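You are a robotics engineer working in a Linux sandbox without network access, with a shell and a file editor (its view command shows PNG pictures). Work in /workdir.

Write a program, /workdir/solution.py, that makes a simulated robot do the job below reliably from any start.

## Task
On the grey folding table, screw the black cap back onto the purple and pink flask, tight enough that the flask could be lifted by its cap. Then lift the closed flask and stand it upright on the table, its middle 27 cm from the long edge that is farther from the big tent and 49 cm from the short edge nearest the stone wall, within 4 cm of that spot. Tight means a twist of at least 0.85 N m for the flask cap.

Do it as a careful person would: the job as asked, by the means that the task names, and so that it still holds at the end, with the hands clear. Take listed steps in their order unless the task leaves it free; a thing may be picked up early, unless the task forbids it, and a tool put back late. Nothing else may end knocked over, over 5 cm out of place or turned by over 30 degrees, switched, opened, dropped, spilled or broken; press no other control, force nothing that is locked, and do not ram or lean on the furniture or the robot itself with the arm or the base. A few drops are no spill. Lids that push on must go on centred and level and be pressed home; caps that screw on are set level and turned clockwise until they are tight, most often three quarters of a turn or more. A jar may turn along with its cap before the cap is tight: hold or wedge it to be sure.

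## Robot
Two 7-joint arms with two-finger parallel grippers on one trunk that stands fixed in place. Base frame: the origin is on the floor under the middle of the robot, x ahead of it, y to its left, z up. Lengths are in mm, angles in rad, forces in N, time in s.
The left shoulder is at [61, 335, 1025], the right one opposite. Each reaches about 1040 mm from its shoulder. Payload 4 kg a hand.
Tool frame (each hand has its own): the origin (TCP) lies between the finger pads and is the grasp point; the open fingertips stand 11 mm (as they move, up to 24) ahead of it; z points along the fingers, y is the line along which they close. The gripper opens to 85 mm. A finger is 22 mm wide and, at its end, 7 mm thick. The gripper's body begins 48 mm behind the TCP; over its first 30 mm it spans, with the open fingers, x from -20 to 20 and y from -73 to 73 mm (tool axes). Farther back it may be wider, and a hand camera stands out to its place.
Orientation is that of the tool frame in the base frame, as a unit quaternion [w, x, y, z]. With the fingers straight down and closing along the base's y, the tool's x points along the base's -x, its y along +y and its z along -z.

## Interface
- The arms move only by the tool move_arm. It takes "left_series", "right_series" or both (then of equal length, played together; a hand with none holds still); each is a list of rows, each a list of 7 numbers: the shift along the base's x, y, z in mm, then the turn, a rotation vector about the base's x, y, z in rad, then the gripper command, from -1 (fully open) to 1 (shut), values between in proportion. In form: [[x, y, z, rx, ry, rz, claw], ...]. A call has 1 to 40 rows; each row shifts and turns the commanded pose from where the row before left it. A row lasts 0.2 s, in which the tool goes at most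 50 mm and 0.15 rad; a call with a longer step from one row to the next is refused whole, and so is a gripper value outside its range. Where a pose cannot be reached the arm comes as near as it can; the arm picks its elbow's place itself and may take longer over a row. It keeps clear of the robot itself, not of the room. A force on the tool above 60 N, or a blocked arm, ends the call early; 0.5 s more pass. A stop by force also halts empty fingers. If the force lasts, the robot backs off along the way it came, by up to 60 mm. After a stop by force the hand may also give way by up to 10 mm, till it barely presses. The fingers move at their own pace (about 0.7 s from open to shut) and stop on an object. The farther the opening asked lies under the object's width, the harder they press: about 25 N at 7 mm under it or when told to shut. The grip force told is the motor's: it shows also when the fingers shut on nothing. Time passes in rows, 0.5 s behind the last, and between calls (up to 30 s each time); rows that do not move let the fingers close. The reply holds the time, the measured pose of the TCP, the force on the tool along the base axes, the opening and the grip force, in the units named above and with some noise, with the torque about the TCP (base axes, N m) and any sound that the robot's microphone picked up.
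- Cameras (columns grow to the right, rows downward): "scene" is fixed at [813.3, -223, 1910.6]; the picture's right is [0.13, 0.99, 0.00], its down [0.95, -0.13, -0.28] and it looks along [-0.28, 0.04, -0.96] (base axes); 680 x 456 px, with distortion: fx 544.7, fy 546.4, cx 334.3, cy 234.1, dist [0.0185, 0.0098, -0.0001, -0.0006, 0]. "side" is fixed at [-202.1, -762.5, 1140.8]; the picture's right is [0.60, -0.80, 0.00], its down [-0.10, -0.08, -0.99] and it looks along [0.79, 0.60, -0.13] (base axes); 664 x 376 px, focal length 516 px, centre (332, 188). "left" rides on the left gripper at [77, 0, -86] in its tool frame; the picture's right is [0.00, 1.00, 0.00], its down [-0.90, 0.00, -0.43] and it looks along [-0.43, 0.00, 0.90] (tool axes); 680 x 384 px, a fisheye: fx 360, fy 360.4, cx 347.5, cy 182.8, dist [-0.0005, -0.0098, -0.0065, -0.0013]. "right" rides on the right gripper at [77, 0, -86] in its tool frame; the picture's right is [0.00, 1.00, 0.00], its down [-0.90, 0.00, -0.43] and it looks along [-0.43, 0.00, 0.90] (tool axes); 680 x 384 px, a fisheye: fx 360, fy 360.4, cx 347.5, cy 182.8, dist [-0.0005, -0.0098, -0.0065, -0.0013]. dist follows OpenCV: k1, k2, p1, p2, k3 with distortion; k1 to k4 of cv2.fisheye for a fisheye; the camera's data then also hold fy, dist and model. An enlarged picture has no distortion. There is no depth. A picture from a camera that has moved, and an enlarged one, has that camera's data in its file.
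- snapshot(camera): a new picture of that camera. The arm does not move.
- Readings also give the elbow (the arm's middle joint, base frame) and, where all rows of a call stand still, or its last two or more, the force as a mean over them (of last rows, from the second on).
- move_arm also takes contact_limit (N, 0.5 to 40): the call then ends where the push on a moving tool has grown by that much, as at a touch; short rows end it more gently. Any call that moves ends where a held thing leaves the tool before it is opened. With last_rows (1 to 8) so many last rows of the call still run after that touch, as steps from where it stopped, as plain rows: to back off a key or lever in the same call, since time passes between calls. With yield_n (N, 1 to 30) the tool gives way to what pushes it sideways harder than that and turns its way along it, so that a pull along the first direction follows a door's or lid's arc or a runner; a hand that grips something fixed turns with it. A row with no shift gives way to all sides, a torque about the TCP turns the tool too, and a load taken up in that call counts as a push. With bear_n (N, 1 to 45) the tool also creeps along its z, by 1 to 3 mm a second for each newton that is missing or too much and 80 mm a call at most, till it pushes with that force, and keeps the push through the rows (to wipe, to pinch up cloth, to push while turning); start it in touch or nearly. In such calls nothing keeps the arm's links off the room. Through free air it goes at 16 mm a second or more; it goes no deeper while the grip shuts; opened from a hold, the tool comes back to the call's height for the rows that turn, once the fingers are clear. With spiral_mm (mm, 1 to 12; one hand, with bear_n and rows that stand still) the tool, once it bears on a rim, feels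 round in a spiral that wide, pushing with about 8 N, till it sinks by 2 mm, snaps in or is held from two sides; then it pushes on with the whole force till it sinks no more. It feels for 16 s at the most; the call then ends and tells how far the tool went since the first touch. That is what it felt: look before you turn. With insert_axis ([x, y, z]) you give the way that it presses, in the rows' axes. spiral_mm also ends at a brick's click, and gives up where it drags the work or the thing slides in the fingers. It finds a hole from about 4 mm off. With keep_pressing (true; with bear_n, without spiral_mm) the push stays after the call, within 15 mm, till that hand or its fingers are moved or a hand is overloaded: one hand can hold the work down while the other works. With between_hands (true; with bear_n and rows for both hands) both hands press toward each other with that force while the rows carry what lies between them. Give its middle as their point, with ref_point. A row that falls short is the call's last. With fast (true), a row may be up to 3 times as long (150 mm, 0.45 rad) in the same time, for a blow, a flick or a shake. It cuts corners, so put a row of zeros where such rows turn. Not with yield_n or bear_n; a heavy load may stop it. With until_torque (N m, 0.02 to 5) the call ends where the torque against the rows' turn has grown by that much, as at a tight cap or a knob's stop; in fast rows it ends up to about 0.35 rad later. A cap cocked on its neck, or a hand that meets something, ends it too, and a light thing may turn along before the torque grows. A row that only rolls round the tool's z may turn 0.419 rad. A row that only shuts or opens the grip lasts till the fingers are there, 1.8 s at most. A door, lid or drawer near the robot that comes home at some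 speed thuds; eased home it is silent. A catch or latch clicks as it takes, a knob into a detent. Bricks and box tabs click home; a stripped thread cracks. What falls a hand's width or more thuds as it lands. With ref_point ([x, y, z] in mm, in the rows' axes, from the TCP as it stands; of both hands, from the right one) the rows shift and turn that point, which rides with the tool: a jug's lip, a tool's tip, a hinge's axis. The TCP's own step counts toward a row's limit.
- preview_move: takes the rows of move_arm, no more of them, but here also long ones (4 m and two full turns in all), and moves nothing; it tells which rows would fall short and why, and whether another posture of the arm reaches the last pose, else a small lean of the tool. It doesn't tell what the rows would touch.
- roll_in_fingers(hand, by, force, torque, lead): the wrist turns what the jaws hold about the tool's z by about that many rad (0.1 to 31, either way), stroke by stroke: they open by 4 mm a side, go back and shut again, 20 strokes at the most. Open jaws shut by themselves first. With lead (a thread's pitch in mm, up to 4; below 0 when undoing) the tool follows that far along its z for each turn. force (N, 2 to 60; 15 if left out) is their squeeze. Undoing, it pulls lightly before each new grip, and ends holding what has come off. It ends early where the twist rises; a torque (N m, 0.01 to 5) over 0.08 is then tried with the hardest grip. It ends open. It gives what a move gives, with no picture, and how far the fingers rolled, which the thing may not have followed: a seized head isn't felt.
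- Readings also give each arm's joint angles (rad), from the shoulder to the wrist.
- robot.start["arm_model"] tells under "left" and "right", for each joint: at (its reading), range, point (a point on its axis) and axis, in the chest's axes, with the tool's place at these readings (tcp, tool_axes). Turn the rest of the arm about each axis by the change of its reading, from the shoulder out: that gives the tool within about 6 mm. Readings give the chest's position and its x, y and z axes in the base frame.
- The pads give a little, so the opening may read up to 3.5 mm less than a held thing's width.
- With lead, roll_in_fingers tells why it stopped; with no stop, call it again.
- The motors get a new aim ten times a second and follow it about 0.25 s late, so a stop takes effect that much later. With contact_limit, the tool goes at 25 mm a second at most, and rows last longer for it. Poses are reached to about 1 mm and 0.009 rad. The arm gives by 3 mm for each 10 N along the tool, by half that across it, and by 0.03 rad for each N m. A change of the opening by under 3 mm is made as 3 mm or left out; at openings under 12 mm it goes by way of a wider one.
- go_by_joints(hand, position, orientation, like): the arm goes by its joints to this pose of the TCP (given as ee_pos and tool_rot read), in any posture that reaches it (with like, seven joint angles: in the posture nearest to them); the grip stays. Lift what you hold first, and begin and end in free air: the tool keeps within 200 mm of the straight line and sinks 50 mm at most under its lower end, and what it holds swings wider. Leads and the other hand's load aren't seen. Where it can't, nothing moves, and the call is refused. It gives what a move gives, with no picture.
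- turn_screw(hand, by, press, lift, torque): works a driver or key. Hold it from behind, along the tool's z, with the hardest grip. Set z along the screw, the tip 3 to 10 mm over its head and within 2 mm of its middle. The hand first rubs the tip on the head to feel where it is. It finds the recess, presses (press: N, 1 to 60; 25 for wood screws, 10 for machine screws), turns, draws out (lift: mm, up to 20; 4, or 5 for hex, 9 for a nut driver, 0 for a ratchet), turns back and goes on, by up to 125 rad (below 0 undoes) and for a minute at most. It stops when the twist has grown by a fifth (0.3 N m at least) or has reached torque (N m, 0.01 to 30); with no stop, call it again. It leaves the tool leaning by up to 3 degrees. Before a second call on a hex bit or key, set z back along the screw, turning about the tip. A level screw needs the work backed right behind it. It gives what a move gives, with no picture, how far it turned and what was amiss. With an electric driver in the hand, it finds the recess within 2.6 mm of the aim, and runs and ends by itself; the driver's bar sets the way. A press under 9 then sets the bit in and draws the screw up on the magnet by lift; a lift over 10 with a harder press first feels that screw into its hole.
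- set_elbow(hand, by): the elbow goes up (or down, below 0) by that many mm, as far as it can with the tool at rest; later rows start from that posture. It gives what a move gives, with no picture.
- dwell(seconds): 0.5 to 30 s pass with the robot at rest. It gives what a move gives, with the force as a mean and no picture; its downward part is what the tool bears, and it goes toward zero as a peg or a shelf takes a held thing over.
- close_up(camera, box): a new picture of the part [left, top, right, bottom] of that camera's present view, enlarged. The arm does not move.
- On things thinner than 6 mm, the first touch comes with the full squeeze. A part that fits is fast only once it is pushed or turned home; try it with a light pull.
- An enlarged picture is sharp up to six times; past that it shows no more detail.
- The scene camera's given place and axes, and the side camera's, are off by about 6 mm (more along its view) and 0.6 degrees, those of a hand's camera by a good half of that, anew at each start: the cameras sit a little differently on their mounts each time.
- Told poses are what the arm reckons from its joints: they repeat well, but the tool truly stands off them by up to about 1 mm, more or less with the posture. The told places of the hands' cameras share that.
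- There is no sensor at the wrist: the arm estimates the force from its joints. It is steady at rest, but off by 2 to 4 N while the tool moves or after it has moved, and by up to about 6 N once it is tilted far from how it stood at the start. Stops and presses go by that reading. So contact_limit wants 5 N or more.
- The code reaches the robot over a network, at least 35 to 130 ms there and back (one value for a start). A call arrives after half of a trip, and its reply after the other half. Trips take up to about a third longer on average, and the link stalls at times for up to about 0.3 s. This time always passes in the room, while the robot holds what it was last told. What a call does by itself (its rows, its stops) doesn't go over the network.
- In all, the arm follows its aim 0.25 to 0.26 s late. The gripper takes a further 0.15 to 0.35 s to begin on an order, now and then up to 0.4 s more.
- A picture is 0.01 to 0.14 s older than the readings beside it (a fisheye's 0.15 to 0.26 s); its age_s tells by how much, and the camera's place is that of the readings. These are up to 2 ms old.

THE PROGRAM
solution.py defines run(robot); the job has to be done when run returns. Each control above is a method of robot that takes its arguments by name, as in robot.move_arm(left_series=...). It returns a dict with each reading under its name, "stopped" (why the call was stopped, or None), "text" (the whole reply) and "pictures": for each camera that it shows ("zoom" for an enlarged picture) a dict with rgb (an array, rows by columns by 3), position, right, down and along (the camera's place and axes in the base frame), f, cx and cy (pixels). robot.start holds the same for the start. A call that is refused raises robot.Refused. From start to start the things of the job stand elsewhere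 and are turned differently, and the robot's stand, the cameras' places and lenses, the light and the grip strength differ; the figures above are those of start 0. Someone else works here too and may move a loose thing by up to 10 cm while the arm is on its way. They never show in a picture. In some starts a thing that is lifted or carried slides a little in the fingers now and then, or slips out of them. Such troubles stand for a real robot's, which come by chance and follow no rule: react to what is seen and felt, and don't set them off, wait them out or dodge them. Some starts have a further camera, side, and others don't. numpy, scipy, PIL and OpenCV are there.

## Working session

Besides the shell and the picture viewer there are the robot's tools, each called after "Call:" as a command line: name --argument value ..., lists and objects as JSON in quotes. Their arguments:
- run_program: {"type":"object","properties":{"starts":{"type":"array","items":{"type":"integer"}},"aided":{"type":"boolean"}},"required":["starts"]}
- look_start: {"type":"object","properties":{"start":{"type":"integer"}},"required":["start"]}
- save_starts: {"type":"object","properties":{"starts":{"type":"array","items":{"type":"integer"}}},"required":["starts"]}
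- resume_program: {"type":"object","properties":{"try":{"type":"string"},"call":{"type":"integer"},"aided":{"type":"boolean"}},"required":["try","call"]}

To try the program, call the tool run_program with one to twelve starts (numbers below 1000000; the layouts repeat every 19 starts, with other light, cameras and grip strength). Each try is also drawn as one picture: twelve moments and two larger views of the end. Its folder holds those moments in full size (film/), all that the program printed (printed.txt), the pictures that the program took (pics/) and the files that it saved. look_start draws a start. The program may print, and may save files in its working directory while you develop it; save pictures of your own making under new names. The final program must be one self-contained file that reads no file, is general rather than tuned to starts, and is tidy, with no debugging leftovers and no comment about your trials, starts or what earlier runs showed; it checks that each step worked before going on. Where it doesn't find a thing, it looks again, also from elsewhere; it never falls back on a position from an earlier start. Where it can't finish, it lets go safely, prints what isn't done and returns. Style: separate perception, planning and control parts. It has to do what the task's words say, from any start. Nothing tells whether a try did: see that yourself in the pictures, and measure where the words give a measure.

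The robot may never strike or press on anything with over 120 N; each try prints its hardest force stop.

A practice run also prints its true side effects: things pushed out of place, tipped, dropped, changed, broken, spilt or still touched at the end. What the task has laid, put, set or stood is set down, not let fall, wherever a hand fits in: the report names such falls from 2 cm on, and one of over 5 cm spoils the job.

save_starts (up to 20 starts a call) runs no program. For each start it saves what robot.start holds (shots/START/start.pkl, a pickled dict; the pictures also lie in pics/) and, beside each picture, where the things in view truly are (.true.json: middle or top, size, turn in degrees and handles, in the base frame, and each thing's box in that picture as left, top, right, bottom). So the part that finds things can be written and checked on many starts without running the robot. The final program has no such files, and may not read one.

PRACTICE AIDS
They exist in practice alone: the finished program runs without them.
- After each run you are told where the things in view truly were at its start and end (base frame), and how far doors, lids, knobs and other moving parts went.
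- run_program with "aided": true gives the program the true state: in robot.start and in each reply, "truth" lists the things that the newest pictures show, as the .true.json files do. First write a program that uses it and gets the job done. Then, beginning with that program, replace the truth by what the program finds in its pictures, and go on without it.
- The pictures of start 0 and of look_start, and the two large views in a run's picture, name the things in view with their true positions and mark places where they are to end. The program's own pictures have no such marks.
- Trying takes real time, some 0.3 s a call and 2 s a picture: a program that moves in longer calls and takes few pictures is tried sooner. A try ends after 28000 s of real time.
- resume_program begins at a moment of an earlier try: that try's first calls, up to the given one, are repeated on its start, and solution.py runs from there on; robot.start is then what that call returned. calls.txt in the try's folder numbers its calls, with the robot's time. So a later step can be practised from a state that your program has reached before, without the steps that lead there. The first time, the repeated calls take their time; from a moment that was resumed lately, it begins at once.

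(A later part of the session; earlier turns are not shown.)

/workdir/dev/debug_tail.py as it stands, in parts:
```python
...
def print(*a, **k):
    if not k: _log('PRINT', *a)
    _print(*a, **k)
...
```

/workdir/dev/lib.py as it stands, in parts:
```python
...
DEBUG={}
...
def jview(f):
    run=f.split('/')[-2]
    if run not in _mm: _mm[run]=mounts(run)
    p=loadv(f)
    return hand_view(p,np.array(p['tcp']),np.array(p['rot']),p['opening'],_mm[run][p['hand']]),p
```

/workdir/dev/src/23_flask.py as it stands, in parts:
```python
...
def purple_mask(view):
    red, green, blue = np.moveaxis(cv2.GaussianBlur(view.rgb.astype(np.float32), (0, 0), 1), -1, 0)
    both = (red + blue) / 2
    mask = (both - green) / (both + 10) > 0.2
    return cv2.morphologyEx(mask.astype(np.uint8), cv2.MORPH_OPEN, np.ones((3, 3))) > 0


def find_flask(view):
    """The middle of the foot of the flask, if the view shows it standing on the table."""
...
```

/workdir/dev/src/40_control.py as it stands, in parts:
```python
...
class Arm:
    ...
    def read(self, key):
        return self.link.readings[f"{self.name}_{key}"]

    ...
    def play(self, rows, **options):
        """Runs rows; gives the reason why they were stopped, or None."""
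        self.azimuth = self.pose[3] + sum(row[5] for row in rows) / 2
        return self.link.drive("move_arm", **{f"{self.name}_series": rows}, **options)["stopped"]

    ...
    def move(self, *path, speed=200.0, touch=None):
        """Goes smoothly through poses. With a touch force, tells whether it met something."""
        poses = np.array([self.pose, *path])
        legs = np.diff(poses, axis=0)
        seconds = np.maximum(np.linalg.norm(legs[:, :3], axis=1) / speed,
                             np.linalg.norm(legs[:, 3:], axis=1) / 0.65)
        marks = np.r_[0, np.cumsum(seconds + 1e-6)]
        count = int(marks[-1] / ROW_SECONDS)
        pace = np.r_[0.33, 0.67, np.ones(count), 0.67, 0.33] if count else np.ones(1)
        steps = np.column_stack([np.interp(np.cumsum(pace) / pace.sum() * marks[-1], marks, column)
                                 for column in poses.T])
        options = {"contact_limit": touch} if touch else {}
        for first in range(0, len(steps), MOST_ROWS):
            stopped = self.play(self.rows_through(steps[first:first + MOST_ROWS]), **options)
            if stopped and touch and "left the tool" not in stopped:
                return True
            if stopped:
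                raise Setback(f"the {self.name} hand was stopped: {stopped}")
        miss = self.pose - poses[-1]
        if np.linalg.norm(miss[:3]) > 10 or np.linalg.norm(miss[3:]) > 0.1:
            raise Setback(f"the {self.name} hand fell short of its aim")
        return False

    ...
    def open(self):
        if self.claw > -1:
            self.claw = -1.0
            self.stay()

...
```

```bash
cd /workdir/dev; cat > tw2.py <<'E'
import re,sys,ast,glob
for run in sorted(sum([glob.glob(f'/workdir/runs/{a}_start*') for a in sys.argv[1:]],[])):
    L=open(run+'/log.txt').read().split('\n')
    def D(l):
        m=re.search(r'\[\(\[.*\)\]',l); t=ast.literal_eval(m.group(0)) if m else []
        return (t[1][1]-t[0][1]) if len(t)>1 else None
    k=[i for i,l in enumerate(L) if 'until_torque' in l]
    if not k: continue
    k=k[0]; d0=[D(l) for l in L[k-6:k] if D(l) is not None]
    out=[f"stop {(d0[-1]-D(L[k]))%360:.0f}"]; best=0; lastd=None
    for i,l in enumerate(L):
        if '> twist' in l and D(L[i-1]) is not None:
            tw=[float(x) for x in re.search(r'\[(.*?)\]',l).group(1).split()]; m=sum(tw)/2; d=(d0[-1]-D(L[i-1]))%360
            if m>best: best=m; out.append(f'{d:.0f}:{m:.2f}')
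            lastd=d
    g=[l.split()[-1] for l in L if '> screwed' in l]
    print(run[-11:],g,[int(x-d0[-1]) for x in d0],' '.join(out),'end',lastd)
E
python tw2.py 012 014
```

```text
012_start20 [] [-1, 0, 0, 0, 0, 0] stop 250 253:0.86 256:0.89 257:1.04 258:1.05 261:1.12 261:1.27 end 261.0
012_start25 [] [0, 0, 0, 0, 0] stop 250 253:0.82 257:1.04 259:1.10 260:1.15 260:1.25 end 260.0
012_start26 [] [0, 0, 0, 0, 0] stop 251 254:0.91 256:1.12 258:1.22 260:1.27 end 260.0
014_start19 ['37.9'] [2, 0, 0, 0, 0] stop 248 252:0.66 257:1.04 261:1.23 end 261.0
014_start20 ['27.9'] [0, 0, 0, 0, 0] stop 248 251:0.66 255:0.87 257:1.03 260:1.23 end 260.0
014_start21 ['33.7'] [0, 0, 0, 0, 0, 0] stop 252 253:0.85 258:1.12 259:1.25 end 259.0
014_start22 ['25.9'] [0, 0, 0, 0, 0] stop 249 251:0.56 253:0.84 257:0.85 257:1.02 258:1.05 end 259.0
014_start23 ['23.8'] [0, 0, 0, 0, 0, 0] stop 254 254:0.85 257:1.01 258:1.02 261:1.04 end 261.0
014_start24 ['26.1'] [0, 0, 0, 0, 0] stop 251 251:0.17 251:0.45 257:0.98 258:1.04 259:1.05 end 259.0
014_start27 ['42.2'] [0, 0, 0, 0, 0] stop 248 251:0.67 256:0.91 260:1.05 261:1.14 261:1.38 end 261.0
014_start28 ['35.0'] [1, 0, 0, 0, 0, 0] stop 254 256:1.02 258:1.20 260:1.25 end 260.0
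014_start29 ['24.3'] [0, 0, 0, 0, 0] stop 249 250:0.58 256:0.92 258:1.05 end 260.0
014_start30 ['44.3'] [0, 0, 0, 0, 0] stop 251 252:0.58 258:0.93 261:1.32 end 261.0
014_start31 ['26.7'] [0, 0, 0, 0, 0, 0] stop 252 254:0.80 257:0.82 258:0.88 258:0.98 259:0.99 258:1.04 259:1.11 end 259.0
014_start32 ['38.3'] [0, 0, 0, 0, 0, 0] stop 251 254:0.82 258:1.04 261:1.18 263:1.19 263:1.25 end 263.0
```

```bash
cd /workdir/runs; for r in 014_start24 014_start20 014_start27 014_start29; do echo $r; grep -B6 -A4 spiral_mm $r/log.txt | sed 's/move_arm //; s/the commanded pose.*//; s/contact_limit/cl/' | cut -c1-250; done; echo; grep -B7 "fell short" 014_start23/log.txt | cut -c1-250
```

```text
014_start24
   > held 0 -0.10000000000004938 0.2694423
#66 t=114.3 l [653.3   99.7  976.7    2.19  -0.  ] F [0.7, 0.2, -1.4] Mz 0.08 op 49.6 q7 -2.443  [([652.0, 101.0, 828.0], 114.0, 0), ([659.0, 92.0, 980.0], -55.0, 0)]
#67 t=115.1 l [653.6  101.   976.     2.21   0.  ] F [1.5, 0.3, -3.6] Mz 0.0 op 49.6 q7 -2.459  [([652.0, 101.0, 828.0], 114.0, 0), ([659.0, 94.0, 980.0], -54.0, 0)]
#68 t=117.3 l [653.2 100.7 960.2   2.2  -0. ] F [-1.9, -1.3, -1.4] Mz 0.06 op 49.6 q7 -2.442 {'cl': 7} [([652.0, 101.0, 828.0], 114.0, 0), ([659.0, 93.0, 964.0], -55.0, 0)] stopped in row 8 (left hand): the force on the tool changed by as much as was
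#70 close_up left [212, 107, 483, 378] [([652.0, 101.0, 828.0], 114.0, 0), ([659.0, 93.0, 964.0], -55.0, 0)]
   > held 2 -0.4000000000000483 0.48494548
#71 t=136.3 l [647.8  100.9  947.1    2.2   -0.02] F [7.2, -2.3, 7.1] Mz 0.09 op 49.6 q7 -2.433 {'bear_n': 8, 'spiral_mm': 5} [([650.0, 101.0, 829.0], 114.0, 1), ([653.0, 94.0, 951.0], -54.0, 1)] the left tool went since the first touch: [-5.1, 0.4, 
#72 t=138.8 l [649.6  101.   947.1    2.2   -0.02] F [-1.8, -0.2, -0.5] Mz -0.04 op 85.2 q7 -2.433  [([652.0, 100.0, 829.0], 113.0, 0), ([658.0, 93.0, 950.0], -55.0, 0)]
#73 t=140.3 l [641.9  102.2  946.2    2.2    0.02] F [0.5, 0.2, -0.4] Mz 0.06 op 85.2 q7 -2.442 {'cl': 10} [([652.0, 100.0, 829.0], 113.0, 0), ([658.0, 93.0, 950.0], -55.0, 0)]
PRINT Setback: the left hand fell short of its aim.
#74 t=145.7 l [ 570.4   369.   1090.1     0.1     0.65] F [-1.4, 0.0, 1.6] Mz 0.06 op 85.2 q7 -0.03  [([652.0, 101.0, 829.0], 113.0, 0), ([658.0, 93.0, 950.0], -55.0, 0)]
014_start20
   > held 0 0.19999999999994955 0.33059385
#91 t=151.7 l [650.  101.  977.9   2.2   0. ] F [-2.8, 2.2, 0.5] Mz 0.11 op 49.6 q7 -2.445  [([650.0, 101.0, 828.0], -138.0, 0), ([656.0, 93.0, 981.0], -53.0, 0)]
#92 t=152.4 l [648.9 102.6 974.7   2.2   0. ] F [-2.2, 2.6, 1.0] Mz 0.18 op 49.6 q7 -2.44  [([650.0, 101.0, 828.0], -138.0, 0), ([655.0, 94.0, 978.0], -53.0, 0)]
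#93 t=154.8 l [649.3  102.   960.2    2.2   -0.01] F [-2.5, 2.2, 1.2] Mz 0.22 op 49.6 q7 -2.433 {'cl': 7} [([650.0, 101.0, 828.0], -138.0, 0), ([655.0, 94.0, 964.0], -53.0, 1)] stopped in row 9 (left hand): the force on the tool changed by as much as
#95 close_up left [213, 106, 482, 375] [([650.0, 101.0, 828.0], -138.0, 0), ([655.0, 94.0, 964.0], -53.0, 1)]
   > held 2 -0.6000000000000476 0.455482
#96 t=173.9 l [644.3  102.1  947.6    2.2   -0.02] F [8.7, 0.9, 7.0] Mz 0.22 op 49.6 q7 -2.424 {'bear_n': 8, 'spiral_mm': 5} [([648.0, 101.0, 829.0], -138.0, 1), ([650.0, 94.0, 951.0], -53.0, 1)] the left tool went since the first touch: [-5.2, 0.5, 
#97 t=176.4 l [645.7  102.   947.2    2.21  -0.02] F [-0.2, 1.6, 0.5] Mz -0.01 op 85.3 q7 -2.426  [([650.0, 101.0, 828.0], -138.0, 0), ([656.0, 93.0, 950.0], -53.0, 0)]
#98 t=177.9 l [638.4  102.9  947.4    2.2    0.02] F [-0.8, 0.8, -0.7] Mz 0.0 op 85.3 q7 -2.433 {'cl': 10} [([650.0, 101.0, 829.0], -138.0, 0), ([656.0, 93.0, 950.0], -53.0, 0)]
#99 t=179.4 l [644.4 102.1 947.    2.2  -0. ] F [-1.9, 0.6, -0.1] Mz 0.07 op 85.3 q7 -2.431 {'cl': 10} [([650.0, 101.0, 829.0], -138.0, 0), ([656.0, 93.0, 950.0], -53.0, 0)]
#100 t=181.5 l [646.2  103.6  948.9    2.21  -0.  ] F [1.6, 3.6, 2.5] Mz 0.06 op 49.6 q7 -2.435  [([650.0, 101.0, 829.0], -138.0, 0), ([655.0, 93.0, 950.0], -53.0, 0)]
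014_start27
   > held 0 0.0999999999999499 0.2768588
#69 t=122.1 l [651.4 104.2 976.2   2.2  -0. ] F [0.2, -0.3, 3.0] Mz 0.07 op 49.7 q7 -2.454  [([652.0, 103.0, 828.0], 96.0, 0), ([657.0, 96.0, 979.0], -53.0, 1)]
#70 t=122.9 l [651.9 103.5 976.4   2.2  -0. ] F [0.0, 1.5, 1.4] Mz 0.04 op 49.7 q7 -2.457  [([652.0, 103.0, 829.0], 96.0, 0), ([658.0, 96.0, 980.0], -53.0, 0)]
#71 t=125.2 l [651.5 103.  961.1   2.2  -0. ] F [0.2, 1.5, 3.6] Mz -0.02 op 49.7 q7 -2.454 {'cl': 7} [([652.0, 103.0, 829.0], 96.0, 0), ([658.0, 95.0, 964.0], -53.0, 0)] stopped in row 8 (left hand): the force on the tool changed by as much as was as
#73 close_up left [212, 105, 482, 374] [([652.0, 103.0, 828.0], 96.0, 0), ([658.0, 95.0, 964.0], -53.0, 0)]
   > held 2 -0.20000000000004903 0.48463
#74 t=131.3 l [653.1 103.1 947.1   2.2   0. ] F [-0.6, 0.2, 2.1] Mz 0.03 op 49.7 q7 -2.45 {'bear_n': 8, 'spiral_mm': 5} [([653.0, 103.0, 829.0], 96.0, 0), ([659.0, 95.0, 950.0], -53.0, 0)] the left tool went since the first touch: [1.5, 0.3, -13.9] s
#75 t=132.9 l [653.1 103.1 947.    2.2   0. ] F [-0.4, 0.1, 2.1] Mz 0.0 op 85.3 q7 -2.45  [([653.0, 103.0, 829.0], 96.0, 0), ([659.0, 95.0, 950.0], -53.0, 0)]
#76 t=134.5 l [653.1 103.3 954.8   2.2   0. ] F [-0.5, 1.1, -1.2] Mz 0.0 op 85.3 q7 -2.452 {'cl': 10} [([653.0, 103.0, 829.0], 96.0, 0), ([659.0, 95.0, 950.0], -53.0, 0)]
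#77 t=136.1 l [653.4 102.5 946.    2.2   0. ] F [-0.1, -0.5, 2.6] Mz 0.01 op 85.3 q7 -2.452 {'cl': 10} [([653.0, 103.0, 829.0], 96.0, 0), ([659.0, 95.0, 950.0], -53.0, 0)]
#78 t=138.4 l [652.8 103.  947.1   2.2  -0. ] F [-1.0, 0.8, 5.1] Mz 0.06 op 49.7 q7 -2.449  [([653.0, 103.0, 828.0], 96.0, 0), ([659.0, 95.0, 950.0], -53.0, 0)]
014_start29
   > held 0 -0.7000000000000473 0.2827275
#69 t=118.7 l [648.6 101.7 977.1   2.2   0. ] F [-0.2, -1.5, 0.0] Mz -0.12 op 49.5 q7 -2.443  [([649.0, 101.0, 829.0], -97.0, 0), ([655.0, 93.0, 981.0], -55.0, 1)]
#70 t=119.5 l [649.3 102.5 975.8   2.2   0. ] F [-0.1, -0.6, -0.4] Mz -0.03 op 49.5 q7 -2.442  [([649.0, 101.0, 829.0], -97.0, 0), ([656.0, 94.0, 979.0], -55.0, 1)]
#71 t=121.8 l [649.5 102.4 960.7   2.2  -0. ] F [0.2, -1.7, -1.6] Mz 0.03 op 49.5 q7 -2.442 {'cl': 7} [([649.0, 101.0, 829.0], -98.0, 0), ([656.0, 94.0, 964.0], -54.0, 0)] stopped in row 9 (left hand): the force on the tool changed by as much as was 
#73 close_up left [214, 109, 483, 378] [([649.0, 101.0, 829.0], -98.0, 0), ([656.0, 94.0, 964.0], -54.0, 0)]
   > held 2 -1.600000000000044 0.4512638
#74 t=129.8 l [650.1 103.7 947.1   2.2  -0. ] F [0.3, -2.5, 1.6] Mz 0.06 op 49.5 q7 -2.431 {'bear_n': 8, 'spiral_mm': 5} [([650.0, 102.0, 829.0], -98.0, 1), ([656.0, 95.0, 951.0], -54.0, 1)] the left tool went since the first touch: [0.3, 1.4, -13.8]
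#75 t=131.8 l [650.  103.6 947.1   2.2  -0. ] F [1.6, -1.0, 1.3] Mz 0.05 op 85.0 q7 -2.431  [([650.0, 102.0, 829.0], -98.0, 0), ([656.0, 95.0, 950.0], -54.0, 0)]
#76 t=133.4 l [650.1 102.6 954.3   2.2  -0. ] F [1.8, 0.8, -1.4] Mz -0.12 op 85.0 q7 -2.435 {'cl': 10} [([650.0, 102.0, 829.0], -98.0, 0), ([656.0, 95.0, 950.0], -54.0, 0)]
#77 t=135.0 l [651.2 103.5 946.2   2.2  -0. ] F [-0.6, -0.3, -0.8] Mz 0.1 op 85.0 q7 -2.433 {'cl': 10} [([650.0, 102.0, 829.0], -98.0, 0), ([656.0, 95.0, 950.0], -54.0, 0)]
#78 t=137.0 l [650.7 102.7 947.1   2.2   0. ] F [-2.1, -0.8, 1.8] Mz 0.06 op 49.5 q7 -2.433  [([650.0, 102.0, 829.0], -98.0, 1), ([657.0, 95.0, 951.0], -54.0, 1)]

   > twist [0.9  0.75] 8.559894095124811 [651.4 102.  944. ]
#165 t=237.6 move_arm l [651.9  103.2  944.1    2.92   0.01] F [-1.8, 8.0, 3.7] Mz 0.85 op 49.7 q7 2.705  [([662.0, 103.0, 829.0], -66.0, 1), ([653.0, 97.0, 948.0], -147.0, 1)]
   > twist [0.94 0.66] 8.664268112683072 [652.  103.4 944.1]
#167 t=239.5 move_arm l [653.2  105.9  944.5    2.81   0.01] F [0.1, 10.6, 3.4] Mz 0.73 op 49.7 q7 2.813  [([663.0, 106.0, 829.0], -72.0, 1), ([654.0, 99.0, 948.0], -154.0, 1)]
   > twist [0.78 0.38] 8.76963702857369 [653.3 105.9 944.5]
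#169 t=243.7 move_arm l [653.   110.1  944.2    2.83   0.03] F [-0.8, 0.3, 0.5] Mz -0.04 op 85.2 q7 2.803  [([660.0, 115.0, 829.0], -70.0, 0), ([652.0, 110.0, 947.0], -152.0, 0)] left hand out of reach, approached as far as the arm can: row 1 (row 1:
#170 t=250.1 move_arm l [ 651.5    97.2  1001.5    -0.31    0.  ] F [-0.3, 1.3, 1.3] Mz -0.07 op 85.2 q7 -0.159  [([661.0, 115.0, 829.0], -70.0, 0), ([653.0, 110.0, 948.0], -152.0, 0)]
PRINT Setback: the left hand fell short of its aim.
```

```bash
cd /workdir/runs; grep -B16 -A14 "isn't seen standing" 014_start30/log.txt | grep -v preview | cut -c1-220
```

```text
#38 t=68.2 move_arm r [ 746.2  -184.6   833.7     0.9     1.47] F [1.4, -2.6, 1.0] Mz 0.46 op 85.1 q7 -0.22  [([845.0, -59.0, 828.0], -116.0, 0), ([671.0, 298.0, 747.0], -174.0, 0)]
#40 snapshot right  [([845.0, -59.0, 828.0], -116.0, 0), ([671.0, 298.0, 747.0], -174.0, 0)]
   > flask [843.48 -60.37 720.  ] [1.   0.98 0.99]
#42 t=71.2 move_arm r [ 797.3  -118.6   824.7     0.9     1.47] F [0.2, -2.6, 0.7] Mz 0.17 op 85.1 q7 -0.278  [([845.0, -59.0, 828.0], -116.0, 0), ([671.0, 298.0, 747.0], -174.0, 0)]
#44 snapshot right  [([845.0, -59.0, 828.0], -116.0, 0), ([671.0, 298.0, 747.0], -174.0, 0)]
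   > flask [843.69 -59.73 720.  ] [1.   0.99 0.93]
#45 t=74.4 move_arm r [843.4  -59.5  817.3    0.9    1.47] F [0.0, -5.0, 0.7] Mz 0.61 op 85.1 q7 -0.365  [([845.0, -59.0, 828.0], -116.0, 0), ([671.0, 298.0, 747.0], -174.0, 0)]
#46 t=76.5 move_arm r [843.9  -59.6  818.2    0.89   1.48] F [0.4, -4.7, 0.2] Mz 0.49 op 74.4 q7 -0.367  [([845.0, -59.0, 829.0], -115.0, 0), ([671.0, 298.0, 747.0], -174.0, 0)]
#47 t=78.0 move_arm r [844.   -59.7  841.8    0.9    1.47] F [0.0, -2.4, -7.3] Mz 0.12 op 74.4 q7 -0.389  [([845.0, -59.0, 852.0], -115.0, 1), ([671.0, 298.0, 747.0], -174.0, 0)]
#48 t=81.7 move_arm r [649.8  100.6  843.1    0.9    1.47] F [1.9, -3.7, -5.6] Mz 0.42 op 74.4 q7 0.353  [([651.0, 101.0, 853.0], -115.0, 1), ([671.0, 298.0, 747.0], -174.0, 0)]
#49 t=84.4 move_arm r [650.6  100.8  818.2    0.9    1.47] F [1.7, -3.3, -1.8] Mz 0.48 op 74.4 q7 0.349 {'contact_limit': 6} [([652.0, 101.0, 829.0], -115.0, 0), ([671.0, 298.0, 747.0], -174.0, 0)] stopped in row 10 (rig
#50 t=85.9 move_arm r [650.6  100.8  818.3    0.9    1.47] F [0.5, -4.0, 1.0] Mz 0.41 op 84.7 q7 0.349  [([652.0, 101.0, 828.0], -115.0, 0), ([671.0, 298.0, 747.0], -174.0, 0)]
#52 snapshot right  [([652.0, 101.0, 828.0], -115.0, 0), ([671.0, 298.0, 747.0], -174.0, 0)]
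   > flask None [0.6  0.98 0.28]
PRINT Setback: the flask isn't seen standing where it was.
#53 t=92.1 move_arm r [ 559.3 -381.1 1120.1    0.5    1. ] F [1.0, -1.6, 1.2] Mz 0.16 op 84.7 q7 -1.382  [([652.0, 101.0, 828.0], -115.0, 0), ([671.0, 298.0, 747.0], -174.0, 0)]
#54 t=93.8 go_by_joints r [ 560.3 -380.1 1119.7    0.5    1. ] F [0.3, -1.3, -1.2] Mz 0.07 op 84.7 q7 -1.344  [([652.0, 101.0, 828.0], -115.0, 0), ([671.0, 298.0, 747.0], -174.0, 0)]
#56 snapshot right  [([652.0, 101.0, 828.0], -115.0, 0), ([671.0, 298.0, 747.0], -174.0, 0)]
#57 snapshot left  [([652.0, 101.0, 828.0], -115.0, 0), ([671.0, 298.0, 747.0], -174.0, 0)]
   > survey Table(corner=array([480., 692., 720.]), yaw=3.3306690738754696e-16) (581.1221482225674, 954.7649946121243) (array([653.45, 101.14, 720.  ]), False) [1.   0.89 0.93] 0.44805194805194803
#58 close_up left [352, 127, 463, 238] [([652.0, 101.0, 828.0], -115.0, 0), ([671.0, 298.0, 747.0], -174.0, 0)]
#59 close_up right [73, 88, 136, 151] [([652.0, 101.0, 828.0], -115.0, 0), ([671.0, 298.0, 747.0], -174.0, 0)]
   > search [684. 300. 735.] [2.39] Cap(middle=array([679.38, 300.88, 730.5 ]), yaw=-3.028332317709887, tilt=0.0, roll=0.0, support=0.6856456211906593) [[0.69, 0.0, 0.0, 0.0, 0.0, 0.0]]
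#61 t=101.2 move_arm r [553.5  -22.5  833.6    0.9    1.47] F [0.9, -2.2, 1.6] Mz 0.27 op 84.7 q7 0.44  [([652.0, 101.0, 828.0], -115.0, 0), ([671.0, 298.0, 747.0], -174.0, 0)]
#63 snapshot right  [([652.0, 101.0, 828.0], -115.0, 0), ([671.0, 298.0, 747.0], -174.0, 0)]
   > flask [649.87 100.39 720.  ] [1.   0.98 1.  ]
#65 t=104.2 move_arm r [603.6   42.2  825.1    0.9    1.47] F [0.7, -4.3, 0.0] Mz 0.31 op 84.7 q7 0.353  [([652.0, 101.0, 828.0], -115.0, 0), ([671.0, 298.0, 747.0], -174.0, 0)]
```

```bash
cd /workdir/dev; cat > t14.py <<'E'
from lib import *
ims=[]
for f in sys.argv[1:]:
    v,p=jview('/workdir/runs/'+f)
    im=v.rgb[:,:,::-1].copy(); m=purple_mask(v); print(find_flask(v),DEBUG.get('flask'))
    ims.append(np.hstack([im,np.where(m[...,None],(0,255,255),im//2).astype(np.uint8)]))
cv2.imwrite('o.png',np.vstack(ims))
E
python t14.py 014_start30/v052_right.png 014_start30/v044_right.png; grep -h "^#169" /workdir/runs/014_start23/log.txt | cut -c200-; cat /workdir/runs/014_*/log.txt | grep "> flask\|> survey" | grep -o "\[[01]\.[0-9 ]* *[01]\.[0-9 ]* *[01]\.[0-9 ]*\]" | tr -d '[]' | awk '{if($1<0.97||$2<0.85)print}' | tr '\n' ';'; cat /workdir/runs/014_*/log.txt | grep "> survey" | awk '{printf "%.2f ", $NF}'
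```

```text
None [0.6  0.98 0.28]
[843.69 -59.73 720.  ] [1.   0.99 0.93]
ch, approached as far as the arm can: row 1 (row 1: the arm can't take that pose from this posture; short by 0.0 mm and 0.052 rad)
1.   0.81 0.9 ;1.   0.83 0.92;1.   0.84 0.93;1.   0.82 0.9 ;1.   0.84 0.93;1.   0.83 0.91;1.   0.84 0.93;1.   0.83 0.9 ;1.   0.84 0.92;1.   0.83 0.91;1.   0.82 0.91;1.   0.83 0.92;1.   0.84 0.91;1.   0.84 0.95;1.   0.84 0.9 ;1.   0.81 0.89;1.   0.82 0.91;0.6  0.98 0.28;1.   0.81 0.9 ;1.   0.82 0.92;1.   0.83 0.9 ;1.   0.82 0.93;1.   0.83 0.91;0.93 0.92 0.53 0.00 0.00 0.00 0.87 0.58 0.59 0.00 0.00 0.75 0.70 0.00 0.00 0.84 0.85 0.00 0.00 0.86 0.86 0.00 0.00 0.00 0.63 0.68 0.00 0.00 0.00 0.96 0.97 0.00 0.00 0.75 0.75 0.00 0.00 0.82 0.80 0.00 0.00 0.45 0.45 0.45 0.00 0.00 0.59 0.59 0.49 0.48 0.47 0.00 0.00 0.86 0.86 0.00 0.00 
```

View /workdir/dev/o.png

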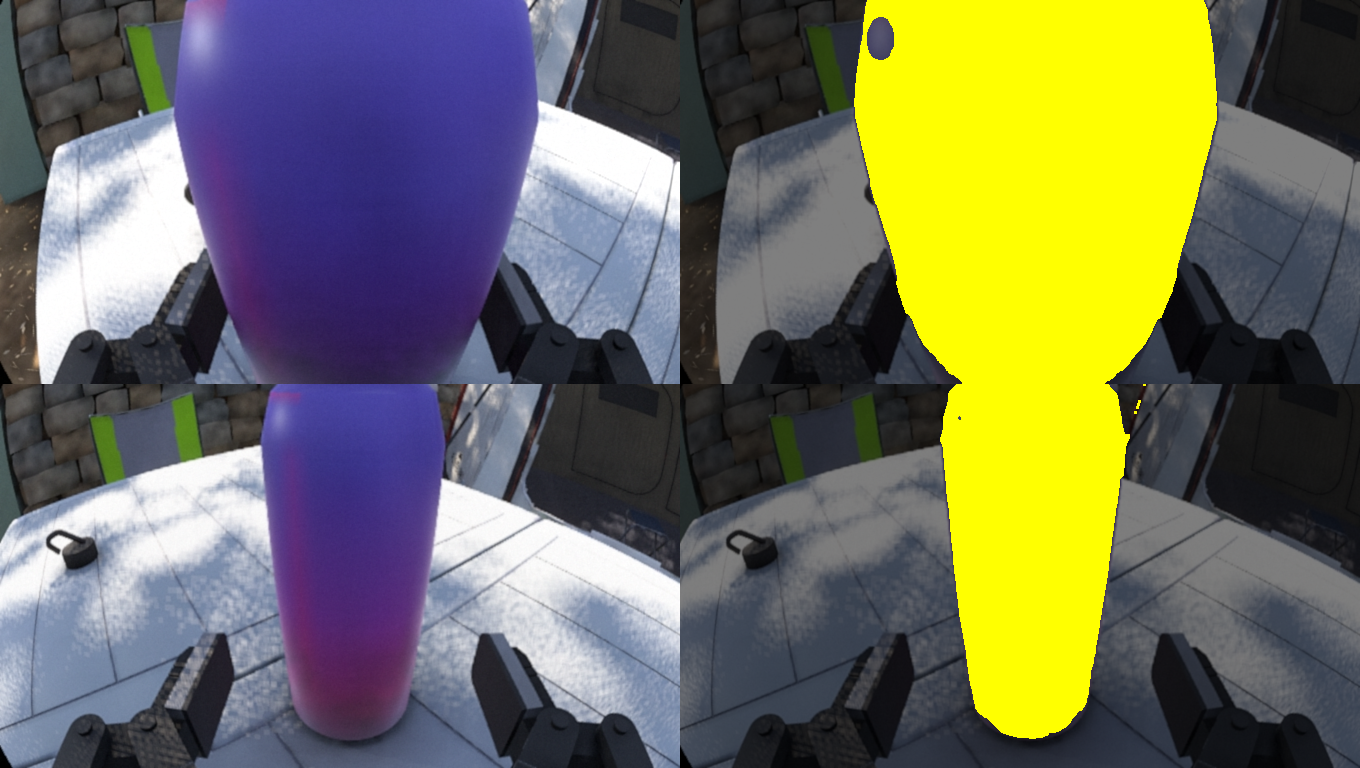

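```bash
cd /workdir/dev; wc -l src/*.py; cat src/00_head.py src/40_control.py
```

```text
   39 src/00_head.py
   58 src/10_geom.py
  122 src/20_view.py
   70 src/21_fingers.py
   58 src/22_table.py
   86 src/23_flask.py
  132 src/24_cap.py
  239 src/30_plan.py
  199 src/40_control.py
  399 src/50_job.py
 1402 total
"""Screw the black cap onto the flask, then stand the flask on its spot on the table.

The right hand holds and carries the flask from the side; the left hand fetches the
cap and turns it from above. Lengths are in mm and angles in rad, in the base frame.
"""
from copy import copy
from dataclasses import dataclass, replace
from itertools import islice, product

import cv2
import numpy as np
from scipy.ndimage import map_coordinates
from scipy.optimize import least_squares, minimize
from scipy.spatial.transform import Rotation

# The task
FROM_LONG_EDGE = 270
FROM_SHORT_EDGE = 490
SPOT_TOLERANCE = 40
TIGHT_TWIST = 0.85

# Sizes of the things. Profiles are lists of (radius, height).
TABLE_HEIGHT = 720.0
TABLE_SIZE = np.array([800.0, 1376.0])
FLASK_PROFILE = [(33, 0), (37.3, 15), (37.3, 65), (37.3, 115), (37.3, 165), (33.2, 185),
                 (20.9, 196), (20.9, 217)]
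FLASK_RADIUS = 37.3
FLASK_HEIGHT = 217.0
MOUTH_RADIUS = 18.3
CAP_RADIUS = 25.0
CAP_HEIGHT = 21.0
CAP_LOOP = [(-14.5, 19), (20.3, 49), (34.7, 47), (39.3, 39.8), (23.8, 17.3)]
CAP_SINKS = 14.0
THREAD_PITCH = 4.0

# Where a hand's camera looks, in tool axes
CAMERA_AIM = np.array([-0.43, 0.0, 0.903])


# ======================================================================================
# Control
# ======================================================================================

ROW_SECONDS = 0.2
MOST_ROWS = 40
LAST_JOINT_END = 2.95


class Setback(Exception):
    """A step didn't work; the job may go on after a fresh look."""


class Link:
    """Calls the robot and keeps its latest readings."""

    def __init__(self, robot):
        self.robot = robot
        self.readings = dict(robot.start)
        self.at_rest = False

    def call(self, control, **arguments):
        try:
            reply = getattr(self.robot, control)(**arguments)
        except self.robot.Refused as refusal:
            raise Setback(f"{control} was refused: {refusal}") from refusal
        self.readings.update(reply)
        return reply

    def drive(self, control, **arguments):
        self.at_rest = False
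        return self.call(control, **arguments)

    def settle(self):
        if not self.at_rest:
            self.call("dwell", seconds=0.5)
            self.at_rest = True


class Arm:
    def __init__(self, link, name):
        self.link, self.name = link, name
        self.claw = -1.0
        self.azimuth = 0.0
        self.mount = None
        self.lens = None

    def read(self, key):
        return self.link.readings[f"{self.name}_{key}"]

    @property
    def position(self):
        return np.array(self.read("ee_pos"), float)

    @property
    def axes(self):
        return Rotation.from_quat(np.roll(self.read("tool_rot"), -1)).as_matrix()

    @property
    def pose(self):
        axes = self.axes
        self.azimuth += wrap(np.arctan2(axes[0, 1], -axes[1, 1]) - self.azimuth)
        return pose_at(self.position, self.azimuth, np.arctan2(axes[2, 0], -axes[2, 2]))

    @property
    def room_to_turn(self):
        """How far the wrist can still turn clockwise."""
        return LAST_JOINT_END - self.read("joint angles")[6]

    def holds(self, width):
        return self.claw > 0 and -5 < self.read("opening") - width < 8

    # ---- Moving

    def rows_through(self, poses):
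        position, axes, rows = self.position, self.axes, []
        for pose in poses:
            next_axes = tool_axes(*pose[3:])
            twist = Rotation.from_matrix(next_axes @ axes.T).as_rotvec()
            rows.append(np.r_[pose[:3] - position, twist, self.claw].tolist())
            position, axes = pose[:3], next_axes
        return rows

    def play(self, rows, **options):
        """Runs rows; gives the reason why they were stopped, or None."""
        self.azimuth = self.pose[3] + sum(row[5] for row in rows) / 2
        return self.link.drive("move_arm", **{f"{self.name}_series": rows}, **options)["stopped"]

    def can_follow(self, path):
        rows = self.rows_through(along_path([self.pose, *path], 4)[1:][:MOST_ROWS])
        reply = self.link.call("preview_move", **{f"{self.name}_series": rows})
        return f"{self.name} hand would fall short" not in reply

    def first_workable(self, transfers):
        return next((transfer for transfer, path in islice(transfers, 12) if self.can_follow(path)),
                    None)

    def move(self, *path, speed=200.0, touch=None):
        """Goes smoothly through poses. With a touch force, tells whether it met something."""
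        poses = np.array([self.pose, *path])
        legs = np.diff(poses, axis=0)
        seconds = np.maximum(np.linalg.norm(legs[:, :3], axis=1) / speed,
                             np.linalg.norm(legs[:, 3:], axis=1) / 0.65)
        marks = np.r_[0, np.cumsum(seconds + 1e-6)]
        count = int(marks[-1] / ROW_SECONDS)
        pace = np.r_[0.33, 0.67, np.ones(count), 0.67, 0.33] if count else np.ones(1)
        steps = np.column_stack([np.interp(np.cumsum(pace) / pace.sum() * marks[-1], marks, column)
                                 for column in poses.T])
        options = {"contact_limit": touch} if touch else {}
        for first in range(0, len(steps), MOST_ROWS):
            stopped = self.play(self.rows_through(steps[first:first + MOST_ROWS]), **options)
            if stopped and touch and "left the tool" not in stopped:
                return True
            if stopped:
                raise Setback(f"the {self.name} hand was stopped: {stopped}")
        miss = self.pose - poses[-1]
        if np.linalg.norm(miss[:3]) > 10 or np.linalg.norm(miss[3:]) > 0.1:
            raise Setback(f"the {self.name} hand fell short of its aim")
        return False

    def travel(self, goal):
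        if not np.allclose(self.pose, goal, atol=[3, 3, 3, 0.03, 0.03]):
            self.move(*route(self.name, self.pose, goal))

    def take_ready_posture(self, pose):
        """Goes to a pose with the joints such that the wrist has room to turn either way."""
        quaternion = np.roll(Rotation.from_matrix(tool_axes(*pose[3:])).as_quat(), 1)
        self.link.drive("go_by_joints", hand=self.name, position=pose[:3].tolist(),
                        orientation=quaternion.tolist(), like=READY_POSTURE[self.name])
        self.azimuth = pose[3]

    def lower(self, expected):
        """Goes down till what it holds rests on something, about at the expected height."""
        for _ in range(3):
            height = self.position[2]
            if height < expected + 3:
                return
            met = self.move(raised(self.pose, expected - 5 - height), speed=25, touch=6)
            if not met or height - self.position[2] < 3:
                return

    def turn_clockwise(self, angle, **options):
        count = min(MOST_ROWS, int(np.ceil(abs(angle) / 0.12)))
        step = float(np.clip(angle / count, -0.12, 0.12))
        return self.play([[0, 0, 0, 0, 0, -step, self.claw]] * count, **options)

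    def stay(self, **options):
        return self.play([[0, 0, 0, 0, 0, 0, self.claw]] * 2, **options)

    def open(self):
        if self.claw > -1:
            self.claw = -1.0
            self.stay()

    def shut_on(self, width, thing):
        self.claw = 1.0
        self.stay()
        if not self.holds(width):
            raise Setback(f"the {self.name} hand didn't get hold of the {thing}")

    def grip_cap(self, grip):
        self.move(backed(grip, 18))
        if self.move(grip, speed=40, touch=10) and np.linalg.norm(self.position - grip[:3]) > 3:
            raise Setback("the fingers met something on their way round the cap")
        self.shut_on(2 * CAP_RADIUS, "cap")

    # ---- Looking

    def picture(self, box=None):
        self.link.settle()
        if box is None:
            return self.link.call("snapshot", camera=self.name)["pictures"][self.name]
        return self.link.call("close_up", camera=self.name, box=box)["pictures"]["zoom"]

    def box_around(self, point, radius):
        """The part of the camera's picture that shows a ball; None if it lies outside."""
        local = (point - self.position) @ self.axes
        middle, half = self.lens.project(local), radius * self.lens.scale_at(local)
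        box = np.clip([middle - half, middle + half], 0, self.lens.size - 1)
        return box.ravel().astype(int).tolist() if self.lens.shows(middle, 8) else None

    def look(self, at=None, radius=75.0):
        """A view from the hand's camera, enlarged round a point if one is given and in sight."""
        picture = self.picture(None if at is None else self.box_around(at, radius))
        mount = np.zeros(4) if self.mount is None else self.mount
        return hand_view(picture, self.position, self.axes, self.read("opening"), mount)

    def calibrate(self):
        """Measures the camera's mount on the open fingers, once that is possible."""
        if self.lens is None:
            self.lens = View(self.picture())
            self.lens.position = (self.lens.position - self.position) @ self.axes
            self.lens.axes = self.lens.axes @ self.axes
        if self.mount is None:
            view = View(self.picture(self.box_around(self.position + 10 * self.axes[:, 0], 58)))
            self.mount = measure_mount(view, self.position, self.axes, self.read("opening"))
            DEBUG['log']('mount', self.name, self.mount)
```

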